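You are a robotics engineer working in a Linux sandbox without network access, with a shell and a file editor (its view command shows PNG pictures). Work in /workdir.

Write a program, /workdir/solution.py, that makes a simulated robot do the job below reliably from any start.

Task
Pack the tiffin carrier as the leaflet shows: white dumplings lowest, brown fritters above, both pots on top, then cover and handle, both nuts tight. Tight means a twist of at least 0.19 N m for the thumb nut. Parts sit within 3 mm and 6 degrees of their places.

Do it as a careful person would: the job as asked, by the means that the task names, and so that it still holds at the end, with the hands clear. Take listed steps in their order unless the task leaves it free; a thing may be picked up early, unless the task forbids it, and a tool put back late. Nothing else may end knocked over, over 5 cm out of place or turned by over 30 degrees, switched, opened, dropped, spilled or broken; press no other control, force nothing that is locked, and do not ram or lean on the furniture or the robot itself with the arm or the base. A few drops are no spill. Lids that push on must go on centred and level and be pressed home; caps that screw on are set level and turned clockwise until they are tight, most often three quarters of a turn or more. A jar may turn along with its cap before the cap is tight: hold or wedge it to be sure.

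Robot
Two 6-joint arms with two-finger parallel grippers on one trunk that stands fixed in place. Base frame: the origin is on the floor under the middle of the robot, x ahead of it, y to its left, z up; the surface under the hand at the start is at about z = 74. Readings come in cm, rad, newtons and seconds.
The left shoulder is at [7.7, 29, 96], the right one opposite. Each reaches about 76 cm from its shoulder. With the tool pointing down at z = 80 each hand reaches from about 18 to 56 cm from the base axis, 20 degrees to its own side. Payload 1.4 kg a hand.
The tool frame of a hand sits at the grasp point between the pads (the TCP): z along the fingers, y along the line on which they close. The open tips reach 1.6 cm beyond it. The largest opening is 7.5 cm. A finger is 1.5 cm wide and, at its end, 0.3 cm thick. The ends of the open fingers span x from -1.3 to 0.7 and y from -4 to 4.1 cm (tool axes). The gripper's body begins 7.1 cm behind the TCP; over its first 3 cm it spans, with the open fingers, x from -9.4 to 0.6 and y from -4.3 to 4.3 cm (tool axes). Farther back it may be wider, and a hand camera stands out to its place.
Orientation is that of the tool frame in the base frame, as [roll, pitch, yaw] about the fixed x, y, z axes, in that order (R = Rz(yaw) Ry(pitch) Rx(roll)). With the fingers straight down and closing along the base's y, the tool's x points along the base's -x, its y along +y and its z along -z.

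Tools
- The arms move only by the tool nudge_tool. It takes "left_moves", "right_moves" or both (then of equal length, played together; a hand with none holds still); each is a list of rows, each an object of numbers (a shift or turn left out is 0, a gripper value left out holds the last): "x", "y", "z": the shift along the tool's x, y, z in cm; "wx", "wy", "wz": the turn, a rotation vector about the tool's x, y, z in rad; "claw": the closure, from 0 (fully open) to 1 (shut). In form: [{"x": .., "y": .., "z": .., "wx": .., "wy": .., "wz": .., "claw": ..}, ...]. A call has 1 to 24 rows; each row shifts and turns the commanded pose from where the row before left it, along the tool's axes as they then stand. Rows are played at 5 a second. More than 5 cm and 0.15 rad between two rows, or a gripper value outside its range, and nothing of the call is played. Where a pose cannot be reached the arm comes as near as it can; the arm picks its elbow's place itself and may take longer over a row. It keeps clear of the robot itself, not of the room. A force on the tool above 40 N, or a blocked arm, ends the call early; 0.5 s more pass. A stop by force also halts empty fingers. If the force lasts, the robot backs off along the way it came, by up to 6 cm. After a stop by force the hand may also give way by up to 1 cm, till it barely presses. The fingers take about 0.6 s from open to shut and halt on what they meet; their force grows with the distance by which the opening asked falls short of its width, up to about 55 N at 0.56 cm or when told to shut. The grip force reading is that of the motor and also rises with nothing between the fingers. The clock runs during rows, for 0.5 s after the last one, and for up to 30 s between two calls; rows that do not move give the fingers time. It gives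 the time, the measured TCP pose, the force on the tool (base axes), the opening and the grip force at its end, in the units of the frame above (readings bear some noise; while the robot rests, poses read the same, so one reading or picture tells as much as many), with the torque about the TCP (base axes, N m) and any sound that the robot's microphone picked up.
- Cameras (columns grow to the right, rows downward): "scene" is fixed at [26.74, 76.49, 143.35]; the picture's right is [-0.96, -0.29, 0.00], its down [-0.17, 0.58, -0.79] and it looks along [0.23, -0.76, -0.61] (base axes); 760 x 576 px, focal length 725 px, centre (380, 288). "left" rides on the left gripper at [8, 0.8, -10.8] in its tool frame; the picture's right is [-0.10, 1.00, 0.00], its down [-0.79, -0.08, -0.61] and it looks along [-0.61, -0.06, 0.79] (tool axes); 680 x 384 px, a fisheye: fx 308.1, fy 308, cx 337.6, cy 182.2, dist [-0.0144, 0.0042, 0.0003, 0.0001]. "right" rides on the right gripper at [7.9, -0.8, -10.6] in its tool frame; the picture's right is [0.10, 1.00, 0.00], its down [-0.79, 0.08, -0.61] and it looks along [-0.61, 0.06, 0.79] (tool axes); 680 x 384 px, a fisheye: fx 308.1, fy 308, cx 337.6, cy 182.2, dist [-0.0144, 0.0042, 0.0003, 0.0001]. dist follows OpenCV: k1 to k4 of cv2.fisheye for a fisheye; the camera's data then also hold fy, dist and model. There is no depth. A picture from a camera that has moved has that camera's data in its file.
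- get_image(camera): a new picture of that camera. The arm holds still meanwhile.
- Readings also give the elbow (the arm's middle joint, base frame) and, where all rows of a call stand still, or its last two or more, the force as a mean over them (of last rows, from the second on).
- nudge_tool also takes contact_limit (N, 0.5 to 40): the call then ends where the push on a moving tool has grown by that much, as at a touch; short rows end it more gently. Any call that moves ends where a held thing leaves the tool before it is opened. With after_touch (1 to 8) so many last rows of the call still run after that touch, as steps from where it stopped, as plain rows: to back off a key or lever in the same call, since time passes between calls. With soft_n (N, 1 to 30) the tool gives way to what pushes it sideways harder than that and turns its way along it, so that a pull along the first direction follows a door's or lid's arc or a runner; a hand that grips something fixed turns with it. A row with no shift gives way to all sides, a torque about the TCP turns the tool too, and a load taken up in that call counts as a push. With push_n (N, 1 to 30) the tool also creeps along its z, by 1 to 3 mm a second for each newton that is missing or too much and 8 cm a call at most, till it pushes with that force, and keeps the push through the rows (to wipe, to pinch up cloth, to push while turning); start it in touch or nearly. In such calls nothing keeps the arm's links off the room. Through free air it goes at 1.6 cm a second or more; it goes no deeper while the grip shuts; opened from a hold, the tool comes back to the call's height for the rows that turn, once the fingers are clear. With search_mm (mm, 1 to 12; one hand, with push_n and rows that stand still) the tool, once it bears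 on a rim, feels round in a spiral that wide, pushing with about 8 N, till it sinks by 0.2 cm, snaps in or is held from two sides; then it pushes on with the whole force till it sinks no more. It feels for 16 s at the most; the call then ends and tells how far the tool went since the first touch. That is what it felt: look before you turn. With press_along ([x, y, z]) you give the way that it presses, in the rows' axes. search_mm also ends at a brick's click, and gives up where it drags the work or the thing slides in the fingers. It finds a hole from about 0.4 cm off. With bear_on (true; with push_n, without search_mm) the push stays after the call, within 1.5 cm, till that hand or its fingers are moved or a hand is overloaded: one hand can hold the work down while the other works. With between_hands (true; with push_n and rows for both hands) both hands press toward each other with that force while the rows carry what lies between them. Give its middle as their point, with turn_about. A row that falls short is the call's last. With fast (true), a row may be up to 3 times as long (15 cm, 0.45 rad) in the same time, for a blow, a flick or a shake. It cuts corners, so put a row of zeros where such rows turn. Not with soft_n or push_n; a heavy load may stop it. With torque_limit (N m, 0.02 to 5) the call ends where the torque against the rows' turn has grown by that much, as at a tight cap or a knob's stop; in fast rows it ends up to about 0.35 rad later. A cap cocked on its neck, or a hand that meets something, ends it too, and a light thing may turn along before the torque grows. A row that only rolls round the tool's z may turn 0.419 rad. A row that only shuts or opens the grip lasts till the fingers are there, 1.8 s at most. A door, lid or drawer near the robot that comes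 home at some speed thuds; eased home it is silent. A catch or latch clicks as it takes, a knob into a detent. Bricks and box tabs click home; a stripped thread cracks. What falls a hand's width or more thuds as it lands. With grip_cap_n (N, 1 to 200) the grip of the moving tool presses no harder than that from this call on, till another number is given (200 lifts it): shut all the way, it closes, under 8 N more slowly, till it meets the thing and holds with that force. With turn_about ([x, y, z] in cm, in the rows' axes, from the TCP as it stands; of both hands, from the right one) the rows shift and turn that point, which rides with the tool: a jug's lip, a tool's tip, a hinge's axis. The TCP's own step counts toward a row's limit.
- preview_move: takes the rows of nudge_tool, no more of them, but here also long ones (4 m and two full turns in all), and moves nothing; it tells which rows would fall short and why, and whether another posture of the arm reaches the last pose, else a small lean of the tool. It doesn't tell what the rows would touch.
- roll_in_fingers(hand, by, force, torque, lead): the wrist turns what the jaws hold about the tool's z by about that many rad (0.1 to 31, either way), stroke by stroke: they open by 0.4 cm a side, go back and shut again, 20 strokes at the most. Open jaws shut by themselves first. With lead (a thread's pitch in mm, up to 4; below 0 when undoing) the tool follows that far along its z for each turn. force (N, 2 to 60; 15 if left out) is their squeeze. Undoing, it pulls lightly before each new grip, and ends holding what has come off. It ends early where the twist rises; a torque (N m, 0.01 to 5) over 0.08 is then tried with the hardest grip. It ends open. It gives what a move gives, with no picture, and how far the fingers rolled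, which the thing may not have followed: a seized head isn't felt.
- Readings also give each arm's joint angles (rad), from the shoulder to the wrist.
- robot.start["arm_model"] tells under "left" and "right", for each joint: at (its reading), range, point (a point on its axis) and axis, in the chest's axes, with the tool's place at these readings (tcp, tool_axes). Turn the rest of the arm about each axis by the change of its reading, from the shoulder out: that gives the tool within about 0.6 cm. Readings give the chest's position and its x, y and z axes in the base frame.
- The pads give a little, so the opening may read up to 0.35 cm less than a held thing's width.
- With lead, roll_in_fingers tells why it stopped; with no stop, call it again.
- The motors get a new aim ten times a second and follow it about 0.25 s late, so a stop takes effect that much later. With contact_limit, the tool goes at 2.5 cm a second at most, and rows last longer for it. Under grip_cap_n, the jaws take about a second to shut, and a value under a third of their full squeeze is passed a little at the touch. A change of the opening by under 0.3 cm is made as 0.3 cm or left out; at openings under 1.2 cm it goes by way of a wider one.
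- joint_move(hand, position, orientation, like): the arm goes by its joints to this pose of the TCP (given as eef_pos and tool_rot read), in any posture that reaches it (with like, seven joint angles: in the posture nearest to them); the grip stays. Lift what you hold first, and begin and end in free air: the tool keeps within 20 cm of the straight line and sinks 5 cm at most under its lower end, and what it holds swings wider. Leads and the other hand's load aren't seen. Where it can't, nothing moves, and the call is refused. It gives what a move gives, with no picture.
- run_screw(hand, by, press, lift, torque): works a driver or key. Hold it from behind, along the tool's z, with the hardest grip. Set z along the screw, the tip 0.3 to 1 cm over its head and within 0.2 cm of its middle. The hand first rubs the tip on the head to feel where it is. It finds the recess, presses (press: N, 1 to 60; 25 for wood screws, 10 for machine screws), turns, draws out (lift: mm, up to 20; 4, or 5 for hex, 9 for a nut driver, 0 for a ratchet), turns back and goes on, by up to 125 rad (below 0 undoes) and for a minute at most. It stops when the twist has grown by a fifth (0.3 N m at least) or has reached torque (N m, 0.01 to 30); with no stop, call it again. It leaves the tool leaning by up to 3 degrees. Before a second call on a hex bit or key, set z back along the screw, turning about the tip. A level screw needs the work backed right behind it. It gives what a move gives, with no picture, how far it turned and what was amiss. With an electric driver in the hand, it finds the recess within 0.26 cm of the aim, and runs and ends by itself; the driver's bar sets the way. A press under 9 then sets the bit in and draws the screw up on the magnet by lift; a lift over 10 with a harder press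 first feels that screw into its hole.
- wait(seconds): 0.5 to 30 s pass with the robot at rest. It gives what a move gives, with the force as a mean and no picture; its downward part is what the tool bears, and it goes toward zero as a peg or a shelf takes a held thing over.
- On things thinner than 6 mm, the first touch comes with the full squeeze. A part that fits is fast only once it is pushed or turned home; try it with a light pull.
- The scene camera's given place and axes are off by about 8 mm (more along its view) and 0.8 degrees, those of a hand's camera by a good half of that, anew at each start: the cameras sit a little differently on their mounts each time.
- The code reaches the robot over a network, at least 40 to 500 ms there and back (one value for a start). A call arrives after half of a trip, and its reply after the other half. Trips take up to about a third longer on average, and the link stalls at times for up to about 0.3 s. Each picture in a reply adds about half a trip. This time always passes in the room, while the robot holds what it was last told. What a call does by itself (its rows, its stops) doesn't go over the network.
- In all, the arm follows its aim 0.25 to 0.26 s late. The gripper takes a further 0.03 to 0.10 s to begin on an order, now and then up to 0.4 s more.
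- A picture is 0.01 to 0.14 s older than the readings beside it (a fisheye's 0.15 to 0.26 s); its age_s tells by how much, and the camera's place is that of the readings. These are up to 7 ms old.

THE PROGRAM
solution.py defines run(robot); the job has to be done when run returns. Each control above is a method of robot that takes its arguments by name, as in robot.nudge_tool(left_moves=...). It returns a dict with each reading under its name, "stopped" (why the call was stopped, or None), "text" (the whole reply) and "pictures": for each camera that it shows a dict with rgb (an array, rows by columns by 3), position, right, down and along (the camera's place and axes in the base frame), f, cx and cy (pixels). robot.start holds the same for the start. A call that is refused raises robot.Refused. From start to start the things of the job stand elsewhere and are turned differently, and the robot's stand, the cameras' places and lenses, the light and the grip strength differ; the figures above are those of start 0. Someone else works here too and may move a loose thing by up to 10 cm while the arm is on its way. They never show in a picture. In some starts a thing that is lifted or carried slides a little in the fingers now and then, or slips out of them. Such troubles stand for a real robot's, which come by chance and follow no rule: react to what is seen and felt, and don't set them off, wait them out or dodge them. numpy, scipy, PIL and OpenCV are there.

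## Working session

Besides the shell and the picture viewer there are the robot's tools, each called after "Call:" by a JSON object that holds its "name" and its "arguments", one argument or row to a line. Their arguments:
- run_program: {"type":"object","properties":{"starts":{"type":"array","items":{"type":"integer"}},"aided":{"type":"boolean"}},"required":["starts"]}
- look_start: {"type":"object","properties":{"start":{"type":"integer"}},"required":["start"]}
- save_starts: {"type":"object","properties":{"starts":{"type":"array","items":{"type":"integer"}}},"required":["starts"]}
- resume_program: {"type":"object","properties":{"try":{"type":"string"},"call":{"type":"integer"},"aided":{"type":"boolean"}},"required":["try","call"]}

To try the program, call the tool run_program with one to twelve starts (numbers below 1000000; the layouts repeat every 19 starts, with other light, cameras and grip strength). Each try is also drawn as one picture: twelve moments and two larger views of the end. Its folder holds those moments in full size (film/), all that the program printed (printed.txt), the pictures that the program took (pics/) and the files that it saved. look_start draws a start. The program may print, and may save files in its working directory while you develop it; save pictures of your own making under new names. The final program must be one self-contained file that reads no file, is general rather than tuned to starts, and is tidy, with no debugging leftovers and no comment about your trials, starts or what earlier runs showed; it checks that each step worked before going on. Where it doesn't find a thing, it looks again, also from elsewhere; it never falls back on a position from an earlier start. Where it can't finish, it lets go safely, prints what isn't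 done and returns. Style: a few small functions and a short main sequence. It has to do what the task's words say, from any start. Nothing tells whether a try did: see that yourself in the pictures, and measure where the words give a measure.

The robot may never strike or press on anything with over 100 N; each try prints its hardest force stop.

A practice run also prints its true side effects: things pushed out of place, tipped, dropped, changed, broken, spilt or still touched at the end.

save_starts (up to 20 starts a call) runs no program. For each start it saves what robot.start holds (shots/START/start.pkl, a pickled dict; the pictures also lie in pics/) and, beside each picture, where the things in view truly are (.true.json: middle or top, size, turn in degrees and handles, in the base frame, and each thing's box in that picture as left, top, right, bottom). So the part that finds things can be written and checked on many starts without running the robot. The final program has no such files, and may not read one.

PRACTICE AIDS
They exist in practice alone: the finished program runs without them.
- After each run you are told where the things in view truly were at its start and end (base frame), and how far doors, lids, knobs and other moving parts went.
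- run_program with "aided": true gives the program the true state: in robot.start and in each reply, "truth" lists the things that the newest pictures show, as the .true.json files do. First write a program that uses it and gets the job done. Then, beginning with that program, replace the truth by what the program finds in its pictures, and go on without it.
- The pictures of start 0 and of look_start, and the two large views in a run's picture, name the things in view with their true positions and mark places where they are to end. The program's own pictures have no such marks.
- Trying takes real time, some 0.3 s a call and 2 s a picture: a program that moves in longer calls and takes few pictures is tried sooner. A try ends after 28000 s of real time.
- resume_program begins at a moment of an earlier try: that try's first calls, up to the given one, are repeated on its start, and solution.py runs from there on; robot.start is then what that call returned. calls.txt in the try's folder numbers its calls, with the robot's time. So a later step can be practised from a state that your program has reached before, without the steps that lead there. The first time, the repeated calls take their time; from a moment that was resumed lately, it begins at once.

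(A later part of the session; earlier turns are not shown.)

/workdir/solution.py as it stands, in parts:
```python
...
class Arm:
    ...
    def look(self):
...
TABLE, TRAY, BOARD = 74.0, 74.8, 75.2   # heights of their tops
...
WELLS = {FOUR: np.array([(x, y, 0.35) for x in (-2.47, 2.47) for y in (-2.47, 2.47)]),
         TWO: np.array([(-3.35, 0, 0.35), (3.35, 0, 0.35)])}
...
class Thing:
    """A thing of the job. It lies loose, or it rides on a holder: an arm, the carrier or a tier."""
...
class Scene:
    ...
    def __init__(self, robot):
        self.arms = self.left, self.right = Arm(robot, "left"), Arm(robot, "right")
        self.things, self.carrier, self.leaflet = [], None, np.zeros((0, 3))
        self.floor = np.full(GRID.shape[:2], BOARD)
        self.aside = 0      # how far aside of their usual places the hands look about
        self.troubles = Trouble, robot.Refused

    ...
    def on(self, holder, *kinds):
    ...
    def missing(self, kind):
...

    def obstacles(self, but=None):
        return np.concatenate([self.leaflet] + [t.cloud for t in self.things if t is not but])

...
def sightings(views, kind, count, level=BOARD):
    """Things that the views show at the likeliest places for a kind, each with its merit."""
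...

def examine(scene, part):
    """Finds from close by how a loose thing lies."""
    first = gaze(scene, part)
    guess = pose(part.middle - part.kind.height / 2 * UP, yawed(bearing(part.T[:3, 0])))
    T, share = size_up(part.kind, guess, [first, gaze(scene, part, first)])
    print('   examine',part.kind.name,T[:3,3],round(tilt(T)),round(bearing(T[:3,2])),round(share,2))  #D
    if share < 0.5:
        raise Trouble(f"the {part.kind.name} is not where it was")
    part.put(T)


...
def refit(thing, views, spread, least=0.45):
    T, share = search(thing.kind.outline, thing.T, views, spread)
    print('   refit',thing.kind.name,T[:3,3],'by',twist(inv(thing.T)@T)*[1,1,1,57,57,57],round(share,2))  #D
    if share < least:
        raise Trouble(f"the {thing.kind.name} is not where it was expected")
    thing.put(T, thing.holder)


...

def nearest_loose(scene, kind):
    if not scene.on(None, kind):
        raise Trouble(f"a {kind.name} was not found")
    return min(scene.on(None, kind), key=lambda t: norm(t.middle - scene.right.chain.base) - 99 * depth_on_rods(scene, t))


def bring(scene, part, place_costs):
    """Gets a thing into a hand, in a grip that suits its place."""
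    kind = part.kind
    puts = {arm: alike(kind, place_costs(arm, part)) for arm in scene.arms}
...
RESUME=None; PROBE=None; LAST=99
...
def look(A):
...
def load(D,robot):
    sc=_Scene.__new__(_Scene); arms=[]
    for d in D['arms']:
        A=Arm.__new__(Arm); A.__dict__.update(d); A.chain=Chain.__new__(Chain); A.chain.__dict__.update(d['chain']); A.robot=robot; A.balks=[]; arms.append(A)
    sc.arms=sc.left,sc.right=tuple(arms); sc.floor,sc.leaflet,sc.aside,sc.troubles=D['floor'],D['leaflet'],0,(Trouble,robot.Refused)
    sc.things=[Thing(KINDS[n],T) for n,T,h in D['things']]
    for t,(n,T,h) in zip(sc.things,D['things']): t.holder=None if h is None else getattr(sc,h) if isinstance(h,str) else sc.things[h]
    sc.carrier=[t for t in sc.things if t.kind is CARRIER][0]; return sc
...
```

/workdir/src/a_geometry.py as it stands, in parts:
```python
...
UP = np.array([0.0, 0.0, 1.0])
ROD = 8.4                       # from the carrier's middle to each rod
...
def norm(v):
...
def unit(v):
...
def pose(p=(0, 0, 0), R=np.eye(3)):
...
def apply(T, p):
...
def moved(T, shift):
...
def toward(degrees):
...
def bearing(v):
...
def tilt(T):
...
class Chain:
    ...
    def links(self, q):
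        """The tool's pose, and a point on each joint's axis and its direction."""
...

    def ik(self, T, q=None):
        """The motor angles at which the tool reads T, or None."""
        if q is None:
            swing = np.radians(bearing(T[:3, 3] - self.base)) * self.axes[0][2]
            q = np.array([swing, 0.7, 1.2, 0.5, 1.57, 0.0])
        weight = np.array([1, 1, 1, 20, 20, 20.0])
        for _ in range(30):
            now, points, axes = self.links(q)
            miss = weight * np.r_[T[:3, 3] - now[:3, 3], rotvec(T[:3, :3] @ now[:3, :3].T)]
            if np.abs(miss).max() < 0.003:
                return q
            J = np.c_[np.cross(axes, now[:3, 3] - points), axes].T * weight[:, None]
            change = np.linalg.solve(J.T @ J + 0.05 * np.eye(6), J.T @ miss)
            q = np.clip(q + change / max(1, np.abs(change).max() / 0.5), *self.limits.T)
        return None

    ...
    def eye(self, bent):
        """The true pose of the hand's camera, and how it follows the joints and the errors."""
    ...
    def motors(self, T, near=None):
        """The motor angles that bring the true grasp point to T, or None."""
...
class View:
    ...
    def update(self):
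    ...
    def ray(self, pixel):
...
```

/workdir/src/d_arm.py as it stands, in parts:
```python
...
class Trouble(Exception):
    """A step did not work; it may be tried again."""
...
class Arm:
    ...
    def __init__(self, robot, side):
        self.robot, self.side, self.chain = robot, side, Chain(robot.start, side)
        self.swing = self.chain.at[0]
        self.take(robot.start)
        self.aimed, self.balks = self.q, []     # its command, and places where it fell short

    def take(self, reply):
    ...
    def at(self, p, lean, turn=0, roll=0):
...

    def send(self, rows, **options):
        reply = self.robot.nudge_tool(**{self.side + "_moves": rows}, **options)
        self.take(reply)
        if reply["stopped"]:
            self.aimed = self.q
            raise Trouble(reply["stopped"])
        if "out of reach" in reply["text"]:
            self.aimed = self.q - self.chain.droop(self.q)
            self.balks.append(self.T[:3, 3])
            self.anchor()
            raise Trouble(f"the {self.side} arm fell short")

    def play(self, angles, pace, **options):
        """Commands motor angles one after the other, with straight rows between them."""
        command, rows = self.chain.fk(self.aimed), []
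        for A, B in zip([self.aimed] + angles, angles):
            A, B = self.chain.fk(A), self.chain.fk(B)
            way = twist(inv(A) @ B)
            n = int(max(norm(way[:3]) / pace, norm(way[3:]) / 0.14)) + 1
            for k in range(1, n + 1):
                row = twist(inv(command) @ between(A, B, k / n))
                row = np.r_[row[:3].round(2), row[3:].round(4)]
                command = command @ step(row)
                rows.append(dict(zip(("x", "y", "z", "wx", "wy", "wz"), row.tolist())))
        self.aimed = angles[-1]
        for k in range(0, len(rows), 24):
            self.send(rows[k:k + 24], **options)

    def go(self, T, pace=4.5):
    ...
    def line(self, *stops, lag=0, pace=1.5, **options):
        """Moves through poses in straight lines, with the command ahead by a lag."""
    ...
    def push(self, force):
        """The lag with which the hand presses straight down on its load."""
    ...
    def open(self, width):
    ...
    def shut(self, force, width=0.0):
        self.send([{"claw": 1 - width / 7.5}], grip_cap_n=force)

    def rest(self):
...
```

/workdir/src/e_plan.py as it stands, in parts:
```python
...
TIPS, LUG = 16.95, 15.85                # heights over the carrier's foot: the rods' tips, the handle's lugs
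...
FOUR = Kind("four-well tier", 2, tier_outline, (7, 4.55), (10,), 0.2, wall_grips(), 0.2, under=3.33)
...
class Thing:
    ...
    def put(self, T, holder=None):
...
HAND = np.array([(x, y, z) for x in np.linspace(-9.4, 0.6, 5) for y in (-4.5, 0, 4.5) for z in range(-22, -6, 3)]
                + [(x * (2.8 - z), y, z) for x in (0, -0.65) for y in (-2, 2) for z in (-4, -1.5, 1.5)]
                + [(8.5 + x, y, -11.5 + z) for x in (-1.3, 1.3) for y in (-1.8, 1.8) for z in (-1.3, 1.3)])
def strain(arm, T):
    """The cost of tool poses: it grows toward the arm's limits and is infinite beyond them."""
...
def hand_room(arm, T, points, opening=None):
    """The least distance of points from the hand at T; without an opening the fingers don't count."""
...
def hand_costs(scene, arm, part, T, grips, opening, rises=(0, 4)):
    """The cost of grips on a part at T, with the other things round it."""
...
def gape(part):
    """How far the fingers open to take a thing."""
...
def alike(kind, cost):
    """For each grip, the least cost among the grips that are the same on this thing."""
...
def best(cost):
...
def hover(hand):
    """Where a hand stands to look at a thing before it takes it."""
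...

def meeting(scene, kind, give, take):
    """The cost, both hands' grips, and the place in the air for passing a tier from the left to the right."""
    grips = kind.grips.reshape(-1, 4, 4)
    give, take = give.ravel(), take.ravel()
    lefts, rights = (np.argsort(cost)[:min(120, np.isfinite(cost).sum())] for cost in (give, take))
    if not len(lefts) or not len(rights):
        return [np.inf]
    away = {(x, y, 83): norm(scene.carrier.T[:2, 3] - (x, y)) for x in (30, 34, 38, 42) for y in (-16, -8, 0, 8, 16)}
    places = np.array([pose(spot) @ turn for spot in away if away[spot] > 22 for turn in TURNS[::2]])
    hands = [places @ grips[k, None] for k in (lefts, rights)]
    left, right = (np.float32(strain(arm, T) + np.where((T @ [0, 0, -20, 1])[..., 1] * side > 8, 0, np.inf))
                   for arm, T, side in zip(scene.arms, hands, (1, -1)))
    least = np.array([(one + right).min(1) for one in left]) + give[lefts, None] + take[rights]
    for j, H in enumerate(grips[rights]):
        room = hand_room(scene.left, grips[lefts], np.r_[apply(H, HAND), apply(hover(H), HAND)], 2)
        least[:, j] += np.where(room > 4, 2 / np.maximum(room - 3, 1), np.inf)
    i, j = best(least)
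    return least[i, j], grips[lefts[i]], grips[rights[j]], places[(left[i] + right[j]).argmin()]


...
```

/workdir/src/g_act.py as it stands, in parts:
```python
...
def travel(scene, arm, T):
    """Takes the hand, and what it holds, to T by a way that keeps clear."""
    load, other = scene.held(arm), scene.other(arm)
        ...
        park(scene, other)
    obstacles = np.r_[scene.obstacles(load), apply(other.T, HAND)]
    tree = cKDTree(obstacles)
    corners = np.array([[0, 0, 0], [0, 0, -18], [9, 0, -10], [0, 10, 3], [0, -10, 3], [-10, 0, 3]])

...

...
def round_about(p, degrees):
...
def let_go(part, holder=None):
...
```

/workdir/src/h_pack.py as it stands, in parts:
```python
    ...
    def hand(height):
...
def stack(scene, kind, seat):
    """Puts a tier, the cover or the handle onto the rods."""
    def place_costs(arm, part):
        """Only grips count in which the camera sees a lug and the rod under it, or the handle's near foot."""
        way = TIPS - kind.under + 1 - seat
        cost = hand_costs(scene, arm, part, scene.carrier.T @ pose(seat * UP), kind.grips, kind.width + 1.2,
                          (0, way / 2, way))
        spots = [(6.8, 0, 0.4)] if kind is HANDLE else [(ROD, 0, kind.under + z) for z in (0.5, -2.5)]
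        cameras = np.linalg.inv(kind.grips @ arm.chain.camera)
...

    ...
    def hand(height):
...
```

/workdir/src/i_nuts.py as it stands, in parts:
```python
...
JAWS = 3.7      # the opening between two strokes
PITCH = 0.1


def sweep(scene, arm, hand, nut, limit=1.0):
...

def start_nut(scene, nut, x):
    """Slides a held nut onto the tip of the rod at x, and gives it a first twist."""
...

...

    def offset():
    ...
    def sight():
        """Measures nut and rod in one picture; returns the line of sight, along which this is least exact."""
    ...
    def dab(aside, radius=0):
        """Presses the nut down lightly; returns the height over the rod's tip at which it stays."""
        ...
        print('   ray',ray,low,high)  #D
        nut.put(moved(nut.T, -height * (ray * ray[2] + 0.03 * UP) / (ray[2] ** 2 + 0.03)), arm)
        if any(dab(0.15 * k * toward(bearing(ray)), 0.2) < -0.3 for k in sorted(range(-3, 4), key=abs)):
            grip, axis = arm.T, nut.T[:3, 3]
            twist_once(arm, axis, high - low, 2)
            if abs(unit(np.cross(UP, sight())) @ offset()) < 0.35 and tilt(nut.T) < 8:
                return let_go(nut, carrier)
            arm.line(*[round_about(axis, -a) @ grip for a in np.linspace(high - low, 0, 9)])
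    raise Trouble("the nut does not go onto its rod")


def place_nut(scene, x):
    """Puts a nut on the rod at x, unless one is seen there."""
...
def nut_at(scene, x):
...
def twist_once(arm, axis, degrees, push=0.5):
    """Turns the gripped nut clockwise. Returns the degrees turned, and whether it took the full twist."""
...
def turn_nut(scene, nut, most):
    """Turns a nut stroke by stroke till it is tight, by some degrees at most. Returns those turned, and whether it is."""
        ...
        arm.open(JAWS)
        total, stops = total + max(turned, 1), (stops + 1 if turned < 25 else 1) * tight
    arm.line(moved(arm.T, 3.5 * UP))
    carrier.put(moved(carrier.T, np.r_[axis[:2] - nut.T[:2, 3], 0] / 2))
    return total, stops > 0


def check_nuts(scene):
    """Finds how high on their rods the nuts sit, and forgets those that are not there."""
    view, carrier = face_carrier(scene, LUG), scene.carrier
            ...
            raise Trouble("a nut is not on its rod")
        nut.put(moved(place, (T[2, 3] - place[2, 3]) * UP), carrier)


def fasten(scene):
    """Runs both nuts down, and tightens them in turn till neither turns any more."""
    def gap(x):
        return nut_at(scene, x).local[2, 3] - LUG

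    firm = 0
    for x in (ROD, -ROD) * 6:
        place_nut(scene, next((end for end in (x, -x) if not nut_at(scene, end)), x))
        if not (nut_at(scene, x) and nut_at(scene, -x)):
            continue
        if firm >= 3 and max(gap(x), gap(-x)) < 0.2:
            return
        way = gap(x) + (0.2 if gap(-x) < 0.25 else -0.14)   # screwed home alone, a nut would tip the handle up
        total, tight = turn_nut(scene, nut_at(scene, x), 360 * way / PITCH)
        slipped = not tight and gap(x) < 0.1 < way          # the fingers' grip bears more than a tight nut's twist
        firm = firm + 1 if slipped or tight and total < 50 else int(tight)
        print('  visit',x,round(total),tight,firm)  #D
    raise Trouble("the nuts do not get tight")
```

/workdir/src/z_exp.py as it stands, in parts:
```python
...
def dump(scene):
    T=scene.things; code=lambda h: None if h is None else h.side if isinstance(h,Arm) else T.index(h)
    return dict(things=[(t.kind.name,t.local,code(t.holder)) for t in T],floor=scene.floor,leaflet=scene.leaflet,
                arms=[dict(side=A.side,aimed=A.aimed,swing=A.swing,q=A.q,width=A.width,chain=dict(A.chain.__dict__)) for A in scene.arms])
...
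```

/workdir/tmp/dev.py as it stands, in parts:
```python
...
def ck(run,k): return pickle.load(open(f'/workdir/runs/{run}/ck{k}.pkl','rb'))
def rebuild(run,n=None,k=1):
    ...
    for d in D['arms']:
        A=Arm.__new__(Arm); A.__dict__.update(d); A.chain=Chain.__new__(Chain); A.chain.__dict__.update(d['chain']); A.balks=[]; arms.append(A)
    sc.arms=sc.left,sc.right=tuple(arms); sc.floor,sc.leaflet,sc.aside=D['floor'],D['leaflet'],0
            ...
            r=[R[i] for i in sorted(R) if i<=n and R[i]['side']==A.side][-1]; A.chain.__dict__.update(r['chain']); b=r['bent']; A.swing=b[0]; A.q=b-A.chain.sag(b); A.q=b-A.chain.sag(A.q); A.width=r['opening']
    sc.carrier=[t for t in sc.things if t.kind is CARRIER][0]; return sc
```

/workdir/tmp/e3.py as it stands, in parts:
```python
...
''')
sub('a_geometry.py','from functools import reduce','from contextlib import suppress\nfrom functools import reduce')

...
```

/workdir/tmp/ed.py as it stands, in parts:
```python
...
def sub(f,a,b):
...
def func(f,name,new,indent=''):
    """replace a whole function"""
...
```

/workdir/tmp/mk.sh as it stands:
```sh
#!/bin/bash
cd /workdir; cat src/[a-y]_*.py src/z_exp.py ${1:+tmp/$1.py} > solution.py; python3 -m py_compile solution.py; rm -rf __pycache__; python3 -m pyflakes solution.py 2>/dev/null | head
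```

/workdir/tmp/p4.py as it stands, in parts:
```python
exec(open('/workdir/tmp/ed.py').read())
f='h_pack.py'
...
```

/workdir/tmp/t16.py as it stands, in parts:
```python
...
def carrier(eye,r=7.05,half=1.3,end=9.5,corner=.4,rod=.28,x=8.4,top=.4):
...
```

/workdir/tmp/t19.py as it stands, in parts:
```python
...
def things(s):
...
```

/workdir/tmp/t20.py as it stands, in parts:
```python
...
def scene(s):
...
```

```bash
cd /workdir; cat src/f_find.py; sed -n 127,216p src/b_edges.py
```

```text
# ---------------------------------------------------------------- finding the things

def from_above(views, z, feature, glare=1.0):
    """A feature of the pictures, mapped onto a level. Near and steep views count most."""
    points = np.dstack([GRID, np.full(GRID.shape[:2], z, np.float32)])
    total, weights = 0, 1e-4
    for view in [view for view in views if view.T[2, 2] < -0.4]:
        pixel, sight = view.pixel(points).astype(np.float32), (view.T[:3, 3] - points).astype(np.float32)
        rgb, shown = cv2.remap(view.rgb, pixel, None, cv2.INTER_LINEAR), cv2.remap(view.mask, pixel, None, cv2.INTER_NEAREST)
        weight = shown * (30 * sight[..., 2] / (sight ** 2).sum(-1)) ** 4 * np.where(rgb[..., 1] > 245, glare, 1)
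        total, weights = total + weight[..., None] * feature(np.log(rgb / view.chain.white + 0.03)), weights + weight
    return np.float32(total / weights[..., None])


def grain(logs):
    """How clear an edge is at each place, as a vector at twice the angle of its normal."""
    dx, dy = (cv2.Sobel(logs, -1, *order) for order in ((0, 1), (1, 0)))
    xx, yy, xy = (cv2.GaussianBlur(p.sum(-1), (0, 0), 0.8) for p in (dx * dx, dy * dy, dx * dy))
    return np.dstack([xx - yy, 2 * xy]) / (xx + yy + 0.3)[..., None]


def by_edges(views, kind, level):
    """How well a thing's level edges match at each place, and at which yaw."""
    z = 0.45 if kind is HANDLE else kind.height
    o = kind.outline(np.array([0, 1, 99.0]))
    o = o[(abs(o[:, 2] - z) < 0.3) & (abs(o[:, 5]) < 0.1) & (norm(o[:, :2]) > 3)]
    field, scores = from_above(views, level + z, grain), []
    yaws = np.arange(0, 180, 6 if kind is HANDLE else 30)
    for yaw in yaws:
        cells = tuple((o[:, :3] @ yawed(yaw)[:2].T / CELL + 40.5).astype(int).T)
        angle, kernel = 2 * np.radians(bearing(o[:, 3:6].T) + yaw + 90), np.zeros((81, 81, 2), np.float32)
        np.add.at(kernel, cells, np.c_[np.cos(angle), np.sin(angle)] / len(o))
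        scores.append(sum(cv2.filter2D(field[..., k], -1, cv2.GaussianBlur(kernel[..., k], (0, 0), 1)) for k in (0, 1)))
    return np.max(scores, 0), yaws[np.argmax(scores, 0)]


def coloured(views, z, low, high, glare=0.03):
    """How much of each place has a colour within bounds of log(red/green) and log(green/blue)."""
    def likeness(logs):
        colour = -np.diff(logs)
        return np.clip(0.5 + np.minimum(colour - low, high - colour).min(-1, keepdims=True) / 0.06, 0, 1)
    return from_above(views, z, likeness, glare)[..., 0]


def by_colour(views, kind, level):
    """How much each place looks like a spot of a thing's colour and size."""
    z, low, high = kind.spot
    away = norm(np.dstack(np.mgrid[-16:17, -16:17])) * CELL / kind.radius
    spot, rim = away < 0.9, (away > 1.2) & (away < 1.6)
    likeness = coloured(views, level + z, low, high, 1 if kind is DUMPLING else 0.03)
    score = cv2.filter2D(likeness, -1, spot / spot.sum() - rim / rim.sum())
    return score, 0 * score


def floor_map(views):
    """The height of the table, its two boards and the tray at each place."""
    floor, table = np.full(GRID.shape[:2], TABLE), coloured(views, TRAY, (-0.3, -0.02), (-0.1, 0.2))
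    offsets, yaws = np.dstack(np.mgrid[-90:91, -90:91]) * CELL, np.arange(-18, 19, 1.5)

    def inside(points, yaw, half):
        return np.clip((half - abs(points @ yawed(yaw)[:2, :2])).min(-1) / CELL + 0.5, 0, 1)

    for count, top, half, colour in ((2, BOARD, (15, 14.3), [(0.1, -0.03), (0.34, 0.2)]),
                                     (1, TRAY, (6.5, 13), [(-0.5, 0.25), (-0.12, 0.9)])):
        field = coloured(views, top, *colour) - table
        score = np.array([cv2.filter2D(field, -1, inside(offsets, yaw, half)) for yaw in yaws])
        for _ in range(count):
            k, *cell = best(-score)
            points = GRID - GRID[tuple(cell)]
            floor[inside(points, yaws[k], half) > 0.5] = BOARD
            floor[inside(points, yaws[k], np.array(half) - 0.7) > 0.5] = top
            score[:, norm(points) < 35] = -np.inf
    return floor


def nearest(views, point, count=5):
    """The views that show a point best."""
    def worth(view):
        sight = view.T[:3, 3] - point
        around = view.pixel(point + ring(1.5, 0, n=8)[:, :3])
        return sample(view.mask, around[None]).mean() * np.sqrt(max(unit(sight)[2], 0)) / norm(sight)
    views = sorted(views, key=worth, reverse=True)[:count]
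    return [view for view in views if worth(view) >= 0.55 * worth(views[0])]


def size_up(kind, guess, views):
    """The pose of a thing that lies near a guess in any attitude, and the share of its outline that fits."""
    middle = pose(kind.height / 2 * UP)
    centre = (guess @ middle)[:3, 3]
    views = nearest(views, centre)
    spread = leeway(0.7, (3, 3, 5) if kind.lugged else 0.1 if kind.soft else (12, 12, 0.1))
    T, share = search(kind.outline, guess, views, spread, tries=5)
    for lean in kind.leans:
        for heading in range(0, 360, 45 if lean < 180 else 120) if share < 0.8 or kind is NUT else ():
            R = rot(np.radians(lean) * toward(heading)) @ guess[:3, :3]
            for back in (0, 2) if kind is POT and lean == 90 else (0,):     # a lying pot is spotted by its lid
                start = pose(centre - back * R[:, 2], R) @ inv(middle)
                T, share = max((T, share), search(kind.outline, start, views, spread, tries=2), key=lambda f: f[1])
    return by_lugs(kind.outline, T, views, 90) if kind.radius == 7 and share > 0.3 else (T, share)


def wells_outline(kind, eye):
    return past(np.concatenate([ring(RINGS[kind], 1, well[:2], 20) for well in WELLS[kind]]),
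                eye, 6.9, 0, 4.55, True)


def sightings(views, kind, count, level=BOARD):
    """Things that the views show at the likeliest places for a kind, each with its merit."""
    score, yaw = (by_colour if kind.spot else by_edges)(views, kind, level)
    for _ in range(count):
        cell = best(-score)
        if score[cell] < (0.06 if kind is POT else 0.2):
            break
        T, share = size_up(kind, pose([*GRID[cell], level], yawed(yaw[cell])), views)
        print('   seen',kind.name,GRID[cell],round(score[cell],2),T[:3,3],round(tilt(T)),round(share,2))  #D
        if share > (0.5 if kind in WELLS else 0.58):
            kinds = [kind] if kind not in WELLS else WELLS
            sort = max(kinds, key=lambda k: k not in WELLS or support(lambda eye: wells_outline(k, eye), T,
                                                                       nearest(views, T[:3, 3])))
            yield share + score[cell] * (1 if kind.spot else 0.5), Thing(sort, T)
        score[norm(GRID - GRID[cell]) < 1.4 * kind.radius] = 0


def take_stock(scene, views):
    """Finds all things that are not yet packed."""
    scene.things = [t for t in scene.things if t.holder or t is scene.carrier]
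    seen = []
    for kinds in (FOUR, TWO), (COVER,), (HANDLE,), (DUMPLING,), (FRITTER,), (POT,), (NUT,):
        wanted = sum(scene.missing(kind) for kind in kinds)
        if wanted:
            seen += sightings(views, kinds[0], wanted + 3)
    for _, new in sorted(seen, key=lambda found: -found[0]):
        rivals = [t for t in scene.things if t.kind.lugged == new.kind.lugged]
        if scene.missing(new.kind) and all(norm(t.middle - new.middle) > 1.4 * min(t.kind.radius, new.kind.radius)
                                           for t in rivals):
            scene.things.append(new)


def vacancy(tier, well, views):
    """How clearly the far side of a well shows, which a thing in it would hide."""
    def clarity(r, z):
        def arc(eye):
            away = bearing(well - eye)
            return past(ring(r, z, well[:2], 20, (away - 40, away + 40)), eye, 6.9, 0, 4.6, True)
        return support(arc, fit(arc, tier.T, views, leeway((0.08, 0.08, 0.05), 0.01), (3, 2))[0], views)
    return (clarity(RINGS[tier.kind] - 0.25, well[2]) + clarity(RINGS[tier.kind], 1)) / 2


def contents(tier, kind, views, places):
    """The things of a kind that lie in a tier near some places, the clearest first."""
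    def outline(eye):
        o = kind.outline(eye)
        return o[in_sight(o[:, :3] + place, eye + place, 7, 0, 4.7, True) & (o[:, 2] > 1.2 * kind.soft)]

    wells, found, kept = WELLS[tier.kind], [], []
    vacancies = np.array([vacancy(tier, well, views) for well in wells])
    for place in places:
        spread = leeway((0.3, 0.3, 0.01), 0.1) if kind.soft else leeway((0.4, 0.4, 0.1), (5, 5, 0.1))
        T = search(outline, tier.T @ pose(place), views, spread, 0.6, 4, (6, 4, 3, 2, 2))[0]
        place = apply(inv(tier.T), T[:3, 3])
        doubt = max(vacancies[norm(wells - place) < 1.9], default=0.45)
        if norm(place[:2]) < 7.1 - kind.radius:
            found.append((support(outline, T, views) - max(doubt, 0.25), Thing(kind, T)))
    for merit, thing in sorted(found, key=lambda f: -f[0]):
        if merit > 0.15 and all(norm(thing.middle - other.middle) > 1.8 * kind.radius for other in kept):
            print('   inside',apply(inv(tier.T),thing.T[:3,3]),round(tilt(inv(tier.T)@thing.T),1),round(merit,2),vacancies)  #D
            kept.append(thing)
    return kept


def find_carrier(scene, views):
    """Finds the carrier again by the topmost part on it."""
    carrier, top = scene.carrier, scene.stack()[-1]
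    seen = [thing.T for _, thing in sightings(views, top.kind, 4, top.T[2, 3])]
    T = min((T for T in seen if abs(T[2, 3] - top.T[2, 3]) < 0.8), key=lambda T: norm(T[:3, 3] - top.T[:3, 3]), default=None)
    if T is not None and norm(T[:3, 3] - top.T[:3, 3]) < 12.5:
        turn = wrap(bearing(T[:3, 0]) - bearing(carrier.T[:3, 0]), 180)
        carrier.put(pose([*T[:2, 3], TABLE], yawed(turn) @ carrier.T[:3, :3]))
# ---------------------------------------------------------------- fitting outlines to edges

def sample(image, pixel):
    flat = pixel.reshape(-1, pixel.shape[-2], 2).astype(np.float32)
    return cv2.remap(image, flat, None, cv2.INTER_LINEAR).reshape(pixel.shape[:-1] + image.shape[2:])


def edges(view, points, tangents, signs, reach):
    """For points of an outline: pixel, normal, offset of the best edge along it, and its strength.

    A sign of +1 asks for an edge that is brighter on the outline's left side, seen from the camera."""
    at = view.pixel(points)
    along = unit(view.pixel(points + 0.01 * tangents) - at)
    normal = np.c_[along[:, 1], -along[:, 0]]
    steps = np.arange(-reach - 1, reach + 1.01, 0.5)
    line = at[:, None] + steps[:, None] * normal[:, None]
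    profile = sum(sample(view.tones, line + k * along[:, None]) for k in (-1, 0, 1)) / 3
    slope = profile[:, 2:] - profile[:, :-2]
    power = np.where(signs[:, None] == 0, norm(slope), np.maximum(0, slope[..., 0] * signs[:, None]))
    middle, offsets = power[:, 1:-1], steps[2:-2]
    peaks = (middle >= power[:, :-2]) & (middle >= power[:, 2:])
    best = (peaks * np.sqrt(middle) * np.exp(-(offsets / reach) ** 2)).argmax(1)
    a, b, c = (power[np.arange(len(at)), best + k] for k in (0, 1, 2))
    offset = offsets[best] + 0.5 * np.clip((a - c) / (2 * (a - 2 * b + c) - 1e-6), -0.5, 0.5)
    return at, normal, offset, b * peaks[np.arange(len(at)), best]


def trace(shape, T, view, reach):
    """Offsets of the edges near an outline at T, their strengths, and how they follow the pose."""
    o = shape(apply(inv(T), view.T[:3, 3]))
    if not len(o):
        return np.zeros(0), np.zeros(0), np.zeros((0, 6))
    points = apply(T, o[:, :3])
    at, normal, offset, strength = edges(view, points, o[:, 3:6] @ T[:3, :3].T, o[:, 6], reach)
    slope = np.stack([((view.pixel(points + 1e-3 * e) - at) * normal).sum(1) / 1e-3 for e in T[:3, :3].T], 1)
    shown = sample(view.mask, at[None])[0] == 1
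    return offset[shown], strength[shown], np.c_[slope, np.cross(o[:, :3], slope)][shown]


def leeway(shifts, turns):
    """How far a pose may lie from a guess: along its axes in cm, and about them in degrees. Each column is a motion."""
    return np.diag(np.r_[np.ones(3) * shifts, np.ones(3) * np.radians(turns)])


def hinge(point, axis, degrees):
    """The motion of turning about an axis through a point."""
    return np.radians(degrees) * np.r_[np.cross(point, axis), axis]


def fit(shape, guess, views, spread, reaches=(8, 5, 3, 2, 2), start=None):
    """The pose near a guess that lays an outline on the views' edges, and the share of it that finds one."""
    T, prior = guess if start is None else start, np.linalg.inv(spread @ spread.T)
    for reach in reaches:
        offset, strength, J = map(np.concatenate, zip(*(trace(shape, T, view, reach) for view in views)))
        x, away = np.zeros(6), twist(inv(guess) @ T)
        for _ in range(6):
            weight = np.clip(strength / 4 - 0.3, 0, 1) / (1 + ((offset - J @ x) / (0.3 * reach)) ** 2) * 4 / reach ** 2
            x = np.linalg.solve(J.T @ (J * weight[:, None]) + prior, J.T @ (weight * offset) - prior @ away)
        T = T @ step(x)
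    return T, ((abs(offset - J @ x) < 1) & (strength > 2.5)).sum() / max(len(offset), 20)


def search(shape, guess, views, spread, enough=0.75, tries=16, reaches=(12, 8, 5, 3, 2, 2)):
    """The best of fits from several starts: far round the guess, and close round the best so far."""
    found, dice = fit(shape, guess, views, spread, reaches), np.random.default_rng(0)
    for k in range(1, tries):
        if found[1] > enough:
            break
        away = spread @ dice.normal(size=spread.shape[1])
        start = found[0] @ step(0.4 * away) if k % 3 == 0 else guess @ step(away)
        found = max(found, fit(shape, guess, views, spread, reaches[2 * (k % 3 != 1):], start), key=lambda f: f[1])
    return found


def support(shape, T, views):
    """How clear the edges along an outline are."""
    offset, strength, _ = map(np.concatenate, zip(*(trace(shape, T, view, 2) for view in views)))
    return ((abs(offset) < 1) * np.minimum(strength / 8, 1)).sum() / max(len(offset), 20)


def by_lugs(shape, T, views, span):
    """Turns a round part by up to so many degrees, to where its lugs fit best."""
    def ends(eye):
        o = shape(eye)
        return o[norm(o[:, :2]) > 7.3]

    turns = {a: fit(ends, T @ pose(R=yawed(a)), views, leeway(0.04, (0.2, 0.2, 1)), (5, 3, 2))[0]
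             for a in range(-span, span + 1, 2)}
    turn = max(turns, key=lambda a: support(ends, turns[a], views) - 0.05 * abs(a) / span)
    return fit(shape, turns[turn], views, leeway(0.1, 1), (3, 2, 2))
```

```bash
cd /workdir; cat tmp/ed.py; cat > tmp/e1.py <<'E'
exec(open('/workdir/tmp/ed.py').read())
# --- false alarms on soft things
func('d_arm','play','')if 0 else None
sub('d_arm','''        if reply["stopped"]:
            self.aimed = self.q
            raise Trouble(reply["stopped"])
''','''        if reply["stopped"]:
            self.aimed = self.q
            if "left the tool" in reply["stopped"] and self.yielding and self.width > 2.5 and self.squeeze > 2:
                self.yielding = False
                return False
            raise Trouble(reply["stopped"])
''')
sub('d_arm','''            raise Trouble(f"the {self.side} arm fell short")
''','''            raise Trouble(f"the {self.side} arm fell short")
        return True
''')
sub('d_arm','''    def send(self, rows, **options):
''','''    def send(self, rows, **options):
        """Plays rows, and tells whether all were played: the robot may take a soft thing's yielding for its loss."""
''')
sub('d_arm','''            self.send(rows[k:k + 24], **options)
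''','''            if not self.send(rows[k:k + 24], **options):
                return self.play(angles[norm(np.array(angles) - self.q).argmin():], pace, **options)
''')
sub('d_arm','''        self.send([{"claw": 1 - width / 7.5}], grip_cap_n=force)
''','''        self.yielding = width > 0
        self.send([{"claw": 1 - width / 7.5}], grip_cap_n=force)
''')
sub('d_arm','''        self.swing = self.chain.at[0]
''','''        self.swing, self.yielding = self.chain.at[0], False
''')
sub('z_exp',"A.balks=[];","A.balks=[]; A.yielding=False;")
# --- the other arm's limbs
sub('a_geometry','''    def ik(self, T, q=None):''','''    def limbs(self, q):
        """Points along the forearm and the wrist."""
        T, points, _ = self.links(q)
        return np.linspace(points[2:], np.r_[points[3:], [apply(T, [-4.4, 0, -12])]], 5).reshape(-1, 3)

    def ik(self, T, q=None):''')
sub('g_act','''    obstacles = np.r_[scene.obstacles(load), apply(other.T, HAND)]
''','''    limbs = [other.chain.limbs(other.q) + 3.5 * way for way in np.r_[np.eye(3), -np.eye(3)]]
    obstacles = np.concatenate([scene.obstacles(load), apply(other.T, HAND)] + limbs)
''')
sub('e_plan','''    least = np.array([(one + right).min(1) for one in left]) + give[lefts, None] + take[rights]
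    for j, H in enumerate(grips[rights]):
        room = hand_room(scene.left, grips[lefts], np.r_[apply(H, HAND), apply(hover(H), HAND)], 2)
        least[:, j] += np.where(room > 4, 2 / np.maximum(room - 3, 1), np.inf)
    i, j = best(least)
    return least[i, j], grips[lefts[i]], grips[rights[j]], places[(left[i] + right[j]).argmin()]
''','''    room = np.array([hand_room(scene.left, grips[lefts], np.r_[apply(H, HAND), apply(hover(H), HAND)], 2) for H in grips[rights]])
    pairs = np.where(room > 4, 2 / np.maximum(room - 3, 1), np.inf).T + give[lefts, None] + take[rights]
    options, way = [], [np.inf]
    for k in range(len(places)):
        cost = pairs + left[:, k, None] + right[:, k]
        options.append((cost.min(), grips[lefts[best(cost)[0]]], grips[rights[best(cost)[1]]], places[k]))
    for cost, one, two, place in sorted(options, key=lambda option: option[0])[:120]:
        if cost < way[0]:
            cost += 0.4 * max(9 - elbow_room(scene, place @ one, hover(place @ two)), 0)
            way = min(way, [cost, one, two, place], key=lambda option: option[0])
    return way
''')
sub('e_plan','''def meeting(scene''','''def elbow_room(scene, *hands):
    """The least distance between one arm's limbs and the other's hand, with the hands at these poses."""
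    angles = [arm.chain.motors(T) for arm, T in zip(scene.arms, hands)]
    if any(q is None for q in angles):
        return -np.inf
    limbs = [arm.chain.limbs(q) for arm, q in zip(scene.arms, angles)]
    return min(cKDTree(points).query(apply(T, HAND))[0].min() for points, T in zip(limbs, hands[::-1]))


def meeting(scene''')
# --- reach margin on the rods
sub('h_pack','''        way = TIPS - kind.under + 1 - seat
        cost = hand_costs(scene, arm, part, scene.carrier.T @ pose(seat * UP), kind.grips, kind.width + 1.2,
                          (0, way / 2, way))
''','''        way, place = TIPS - kind.under + 1 - seat, scene.carrier.T @ pose(seat * UP)
        cost = hand_costs(scene, arm, part, place, kind.grips, kind.width + 1.2, (0, way / 2, way))
        for spare in (0.7, 1.4, 2.1, 3.5):      # some reach is kept in reserve
            cost += 0.7 * np.isinf(strain(arm, moved(place, (way + spare) * UP) @ kind.grips))
''')
# --- nuts
sub('i_nuts','''PITCH = 0.1
''','''PITCH = 0.1
RUN = 0.6       # how far a nut runs down its rod
''')
sub('i_nuts','''        nut.put(moved(nut.T, -height * (ray * ray[2] + 0.03 * UP) / (ray[2] ** 2 + 0.03)), arm)
        if any(dab(0.15 * k * toward(bearing(ray)), 0.2) < -0.3 for k in sorted(range(-3, 4), key=abs)):
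            grip, axis = arm.T, nut.T[:3, 3]
            twist_once(arm, axis, high - low, 2)
            if abs(unit(np.cross(UP, sight())) @ offset()) < 0.35 and tilt(nut.T) < 8:
                return let_go(nut, carrier)
            arm.line(*[round_about(axis, -a) @ grip for a in np.linspace(high - low, 0, 9)])
''','''        carrier.put(moved(carrier.T, height * (ray * ray[2] + 0.1 * UP) / (ray[2] ** 2 + 0.1)))
        if any(dab(0.15 * k * toward(bearing(ray)), 0.2) < -0.3 for k in sorted(range(-3, 4), key=abs)):
            twist_once(arm, nut.T[:3, 3], high - low, 2)
            if stays(arm):
                nut.gap, nut.start = RUN, None
                return let_go(nut, carrier)
            arm.line(*[hand(1.4, heading) for heading in np.linspace(low, high, 9)])
''')
sub('i_nuts','''def start_nut(''','''def stays(arm):
    """Whether the gripped nut stays down under a light pull."""
    grip = arm.T
    arm.line(grip, lag=arm.push(-3), pace=0.5)
    rise = arm.T[2, 3] - grip[2, 3]
    print('   pull',round(rise,2),arm.T[:3,3]-grip[:3,3],np.degrees(arm.lag).round(1))  #D
    if rise < 0.5:
        arm.line(grip, pace=0.8)
    return rise < 0.5


def start_nut(''')
sub('i_nuts','''        total, stops = total + max(turned, 1), (stops + 1 if turned < 25 else 1) * tight
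''','''        total, stops = total + max(turned, 1), (stops + 1 if turned < 25 else 1) * tight
        nut.gap -= turned * PITCH / 360
''')
sub('i_nuts','''        nut.put(moved(place, (T[2, 3] - place[2, 3]) * UP), carrier)
''','''        nut.start = nut.start or T[2, 3] - carrier.T[2, 3]
        seen = RUN + T[2, 3] - carrier.T[2, 3] - nut.start
        nut.put(moved(place, (seen - 0.3) * UP), carrier)
        nut.gap = max(nut.gap, seen - 0.25)
''')
sub('i_nuts','''    """Finds how high on their rods the nuts sit, and forgets those that are not there."""''','''    """Finds how far the nuts have come down their rods, and forgets those that are not there."""''')
func('i_nuts','fasten','''def fasten(scene):
    """Runs the nuts down in turn, each a little past the other, so the handle stays level, till neither turns any more."""
    firm = 0
    for x in (ROD, -ROD) * 8:
        place_nut(scene, next((end for end in (x, -x) if not nut_at(scene, end)), x))
        nut, other = nut_at(scene, x), nut_at(scene, -x)
        if not (nut and other):
            continue
        if firm >= 3 and max(nut.local[2, 3], other.local[2, 3]) < LUG + 0.25:
            return
        way = 0.15 if firm else max(nut.gap - min(other.gap - 0.08, 0.2), 0.01)
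        total, tight = turn_nut(scene, nut, 360 * way / PITCH)
        slipped = not tight and nut.gap < -0.2      # the fingers' grip bears more than a tight nut's twist
        firm = firm + 1 if slipped or tight and total < 50 else int(tight)
        print('  visit',x,round(total),tight,firm,round(nut.gap,2))  #D
    raise Trouble("the nuts do not get tight")
''')
sub('z_exp',"things=[(t.kind.name,t.local,code(t.holder)) for t in T],","things=[(t.kind.name,t.local,code(t.holder)) for t in T],extra=[{k:v for k,v in t.__dict__.items() if k in('gap','start')} for t in T],")
sub('z_exp',"    sc.carrier=[t","    for t,e in zip(sc.things,D.get('extra',[{'gap':.6,'start':None}]*99)): t.__dict__.update(e)\n    sc.carrier=[t")
E
python3 tmp/e1.py; echo "RESUME='048_start3/ck10.pkl'" > tmp/x23.py; bash tmp/mk.sh x23; cat > tmp/t75.py <<'E'
exec(open('/workdir/tmp/dev.py').read())
import time
for s in (0,1,5,6,8,9,10,11,12):
    sc=ck(f'048_start{s}',1); seat=.8; kind=FOUR
    def grab(scene,part,place_costs):
        puts={arm:alike(kind,place_costs(arm,part)) for arm in scene.arms}
        gets={arm:hand_costs(scene,arm,part,part.T,kind.grips,gape(part)) for arm in scene.arms}
        t=time.time(); m=meeting(scene,kind,gets[scene.left],puts[scene.right])
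        print(s,[round((gets[a]+puts[a]).min(),1) for a in scene.arms],round(m[0],1),round(time.time()-t,1),*([(m[3]@m[1])[:3,3].round(),(m[3]@m[2])[:3,3].round(),round(elbow_room(scene,m[3]@m[1],hover(m[3]@m[2])),1)] if len(m)>1 else []))
        raise KeyError
    bring=grab; seated=lambda *a:False
    try: stack(sc,kind,seat)
    except KeyError: pass
E
python3 tmp/t75.py
```

```text
import sys
def sub(f,a,b):
    p='/workdir/src/'+f; s=open(p).read()
    assert s.count(a)==1,(f,s.count(a),a[:60]); open(p,'w').write(s.replace(a,b))
def func(f,name,new,indent=''):
    """replace a whole function"""
    p='/workdir/src/'+f; L=open(p).read().split('\n')
    i=[k for k,l in enumerate(L) if l.startswith(indent+'def '+name+'(')]; assert len(i)==1,(f,name,i); i=i[0]; j=i+1
    while j<len(L) and (not L[j].strip() or L[j].startswith(indent+' ')): j+=1
    while not L[j-1].strip(): j-=1
    if not new.strip():
        while j<len(L) and not L[j].strip(): j+=1
        L[i:j]=[]
    else: L[i:j]=new.strip('\n').split('\n')
    open(p,'w').write('\n'.join(L))Traceback (most recent call last):
  File "/workdir/tmp/e1.py", line 4, in <module>
    sub('d_arm','''        if reply["stopped"]:
    ~~~^^^^^^^^^^^^^^^^^^^^^^^^^^^^^^^^^^^^^^^^
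                self.aimed = self.q
                ^^^^^^^^^^^^^^^^^^^
    ...<6 lines>...
                raise Trouble(reply["stopped"])
                ^^^^^^^^^^^^^^^^^^^^^^^^^^^^^^^
    ''')
    ^^^^
  File "<string>", line 3, in sub
FileNotFoundError: [Errno 2] No such file or directory: '/workdir/src/d_arm'
Traceback (most recent call last):
  File "/workdir/tmp/t75.py", line 12, in <module>
    try: stack(sc,kind,seat)
         ~~~~~^^^^^^^^^^^^^^
  File "/workdir/src/h_pack.py", line 119, in stack
    thread(scene, bring(scene, nearest_loose(scene, kind), place_costs), seat)
                               ~~~~~~~~~~~~~^^^^^^^^^^^^^
  File "/workdir/src/g_act.py", line 386, in nearest_loose
    if not scene.on(None, kind):
           ^^^^^^^^
AttributeError: 'dict' object has no attribute 'on'
```

```bash
cd /workdir; sed -i "s#p='/workdir/src/'+f;#p='/workdir/src/'+f+('' if f.endswith('.py') else '.py');#" tmp/ed.py; python3 tmp/e1.py; bash tmp/mk.sh x23; cat tmp/dev.py | grep -A8 "def rebuild\|def ck"; sed -i "s/sc=ck(f'048_start{s}',1)/sc=rebuild(f'048_start{s}',min(n for n,r in records(f'048_start{s}').items() if r['tag']!='tour'),1)/" tmp/t75.py; python3 tmp/t75.py
```

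```text
def ck(run,k): return pickle.load(open(f'/workdir/runs/{run}/ck{k}.pkl','rb'))
def rebuild(run,n=None,k=1):
    """a scene as it was at a snap (things loose unless set by the caller)"""
    D=ck(run,k); sc=Scene.__new__(Scene); arms=[]
    for d in D['arms']:
        A=Arm.__new__(Arm); A.__dict__.update(d); A.chain=Chain.__new__(Chain); A.chain.__dict__.update(d['chain']); A.balks=[]; arms.append(A)
    sc.arms=sc.left,sc.right=tuple(arms); sc.floor,sc.leaflet,sc.aside=D['floor'],D['leaflet'],0
    sc.things=[Thing(KINDS[m],T) for m,T,h in D['things']]
    for t,(m,T,h) in zip(sc.things,D['things']): t.holder=None if h is None else getattr(sc,h) if isinstance(h,str) else sc.things[h]
    if n:
0 [np.float64(inf), np.float64(5.0)] 2.1 0.2 [37.  1. 87.] [23. -1. 87.] 9.8
1 [np.float64(inf), np.float64(inf)] 1.9 0.2 [37.  1. 87.] [23. -1. 87.] 9.2
5 [np.float64(inf), np.float64(inf)] 2.3 0.2 [37.  1. 87.] [23. -1. 87.] 9.6
6 [np.float64(inf), np.float64(inf)] 2.1 0.1 [37.  1. 87.] [23. -1. 87.] 9.1
8 [np.float64(inf), np.float64(inf)] 2.0 0.1 [37.  1. 87.] [23. -1. 87.] 9.1
9 [np.float64(inf), np.float64(1.4)] 1.9 0.2 [37.  1. 87.] [23. -1. 87.] 9.6
10 [np.float64(inf), np.float64(inf)] 1.9 0.2 [37.  1. 87.] [23. -1. 87.] 9.8
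11 [np.float64(inf), np.float64(inf)] 2.1 0.1 [37.  1. 87.] [23. -1. 87.] 9.2
12 [np.float64(inf), np.float64(inf)] 2.0 0.1 [37.  1. 87.] [23. -1. 87.] 9.8
```

```bash
cd /workdir; cat > tmp/e2.py <<'E'
exec(open('/workdir/tmp/ed.py').read())
sub('f_find','def sightings(views, kind, count, level=BOARD):','def sightings(views, kind, count, level=BOARD, doubts=None):')
sub('f_find','''    """Things that the views show at the likeliest places for a kind, each with its merit."""''','''    """Things that the views show at the likeliest places for a kind, each with its merit; poor fits go to doubts."""''')
sub('f_find','''Thing(sort, T)
        score[''','''Thing(sort, T)
        elif share > 0.3 and doubts is not None and kind not in WELLS:
            doubts.append(Thing(kind, T))
        score[''')
sub('f_find','''    seen = []
    for kinds''','''    seen, scene.doubts = [], []
    for kinds''')
sub('f_find','seen += sightings(views, kinds[0], wanted + 3)','seen += sightings(views, kinds[0], wanted + 3, BOARD, scene.doubts)')
sub('f_find','''        rivals = [t for t in scene.things if t.kind.lugged == new.kind.lugged]
        if scene.missing(new.kind) and all(norm(t.middle - new.middle) > 1.4 * min(t.kind.radius, new.kind.radius)
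                                           for t in rivals):
            scene.things.append(new)
''','''        if scene.is_new(new):
            scene.things.append(new)
''')
sub('e_plan','''    def obstacles(self''','''    def is_new(self, thing):
        """Whether a thing is one of those still missing, and not a known one seen anew."""
        return self.missing(thing.kind) and all(norm(t.middle - thing.middle) > 1.4 * min(t.kind.radius, thing.kind.radius)
                                                for t in self.things if t.kind.lugged == thing.kind.lugged)

    def obstacles(self''')
sub('e_plan','''        self.floor = np.full''','''        self.doubts = []    # things that were seen too poorly to be counted
        self.floor = np.full''')
sub('g_act','''def examine(scene, part):''','''def examine(scene, part, least=0.5):''')
sub('g_act','''    if share < 0.5:
        raise Trouble(f"the {part.kind.name} is not where it was")''','''    if share < least:
        raise Trouble(f"the {part.kind.name} is not where it was")''')
sub('g_act','''def nearest_loose(scene, kind):
''','''def nearest_loose(scene, kind):
    """The handiest loose thing of a kind. If none is known, doubtful sightings get a closer look."""
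    for doubt in [t for t in scene.doubts if t.kind is kind][:3]:
        if not scene.on(None, kind) and scene.is_new(doubt):
            scene.doubts.remove(doubt)
            with suppress(Trouble):
                examine(scene, doubt, 0.58)
                scene.things += [doubt] * scene.is_new(doubt)
''')
sub('z_exp',"sc.floor,sc.leaflet,sc.aside,sc.troubles=","sc.doubts=[]; sc.floor,sc.leaflet,sc.aside,sc.troubles=")
E
python3 tmp/e2.py; sed -i "s/sc.floor,sc.leaflet,sc.aside=D/sc.doubts=[]; sc.floor,sc.leaflet,sc.aside=D/" tmp/dev.py; bash tmp/mk.sh x23; python3 -c "import ast;ast.parse(open('solution.py').read())"
```

```text
(no output)
```

Call:
{"name": "resume_program", "arguments": {
  "try": "048_start3",
  "call": 942,
  "aided": true
}}

```text
start 3: the program ran to its end; ended at 2086 s after 417 calls; force stops 0; side effects: none; picture: runs/049_start3/film.png
truly, at the start (base frame, cm): tiffin carrier middle [51.1, -13.9, 82.5], turned -92.0 degrees; four-well tier middle [53.1, 23.3, 77.5], turned -50.0 degrees; rice dumpling middle [31.9, 1.3, 75.7], turned 169.0 degrees; rice dumpling middle [31.8, -11.1, 76.4], turned -104.0 degrees; rice dumpling middle [33.7, -17.7, 76.4], turned -90.0 degrees; rice dumpling middle [32.1, -26.4, 76.4], turned 148.0 degrees; four-well tier middle [28.0, 27.8, 77.5], turned -147.0 degrees; unniyappam fritter middle [26.0, -3.1, 76.4], turned -63.0 degrees; unniyappam fritter middle [24.3, -11.1, 76.4], turned -54.0 degrees; unniyappam fritter middle [25.2, -20.4, 76.4], turned -144.0 degrees; unniyappam fritter middle [24.8, -30.5, 75.6], turned -20.0 degrees; two-well tier middle [47.3, -51.5, 77.5], turned -92.0 degrees; chutney pot middle [35.0, 12.2, 77.0], turned -73.0 degrees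; chutney pot middle [38.9, 4.1, 77.0], turned 168.0 degrees; carrier cover middle [31.0, -50.9, 76.4], turned -92.0 degrees; carrying handle middle [44.7, -36.2, 78.0], turned -2.0 degrees
truly, at the end (base frame, cm): tiffin carrier middle [51.1, -14.1, 82.5], turned -93.0 degrees; four-well tier middle [51.1, -14.1, 81.7], turned -92.0 degrees; four-well tier middle [51.0, -14.1, 77.1], turned 88.0 degrees; two-well tier middle [51.1, -14.1, 86.3], turned -92.0 degrees; carrier cover middle [51.1, -14.2, 89.8], turned -93.0 degrees; carrying handle middle [51.2, -14.1, 92.2], turned 87.0 degrees; thumb nut middle [51.5, -5.7, 90.7], turned -124.0 degrees; thumb nut middle [50.7, -22.5, 90.7], turned -173.0 degrees; handle board middle [39.3, -47.2, 74.6], turned -92.0 degrees; tier board middle [38.0, 17.6, 74.6], turned -89.0 degrees; snack board middle [30.5, -14.5, 74.4], turned -90.0 degrees
0 troubles; The carrier is packed.
```

```bash
cd /workdir; grep -E "nut at|ray|pull|nut on|visit|strokes|====|stroke .*True" runs/049_start3/out.txt | sed 's/ F \[.*M / M /; s/  */ /g; s/\[ /[/' | awk '/nut on/{printf " [%s %s]",substr($3,1,4),$6; next} /^ stroke /{printf " T%s",$(NF-14); next} /strokes/{printf " %s%s",$2,$3;next} {print $0}' | cut -c1-200
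```

```text
 [8.39 0.43] nut at [-0.08 0.58 -0.18] lag [0. 1.1 -0.3 0.3 -0.2 0.3]
 ray [0.96 0.26 -0.11] -90.98168692542367 17.01831307457632
 nut at [0.07 -0.08 0.01] lag [ 0. 0.6 0.9 -0.8 -0.6 -0. ]
 nut at [-0.01 0.09 -0.45] lag [0.1 0.6 -0.3 -0.1 -0.8 0.2]
 pull 0.25 [0.02 -0.04 0.25] [-0.1 -0.7 -1.3 -0.8 -1.6 -0.1]
 [8.4 0.45] [-8.0 0.54]==== step 11 done, call 1008 t 1408.4 cpu 4 wall 87
 [8.39 0.44] [-8.4 0.54] right48 visit 8.4 1529 False 0 0.18
 [8.4 0.02] [-8.4 0.53] left56 visit -8.4 1828 False 0 0.09
 [8.4 0.02] [-8.4 0.] right48 T53.7 visit 8.4 625 True 1 0.0
 [8.4 -0.17] [-8.3 -0.03] left64 T41.5 T6.3 visit -8.4 370 True 1 -0.01
 [8.4 -0.15] [-8.3 -0.09] right48 T1.3 T1.1 visit 8.4 2 True 2 0.0
 [8.4 -0.16] [-8.3 -0.08] left64 T5.6 T6.1 visit -8.4 12 True 3 -0.01
 [8.39 -0.14] [-8.4 -0.1]==== step 12 done, call 1349 t 2073.8 cpu 11 wall 1158
```

```bash
cd /workdir; bash tmp/mk.sh; cp -r src old/src050; tail -3 solution.py | cut -c1-100; grep -c "^RESUME='" solution.py
```

```text
    except Exception: traceback.print_exc(file=sys.stdout)
    sys.stdout.close(); sys.stdout=so
    L=open('out.txt').read().split('\n'); print(sum(l.startswith('Trouble') for l in L),'troubles;',
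0
```

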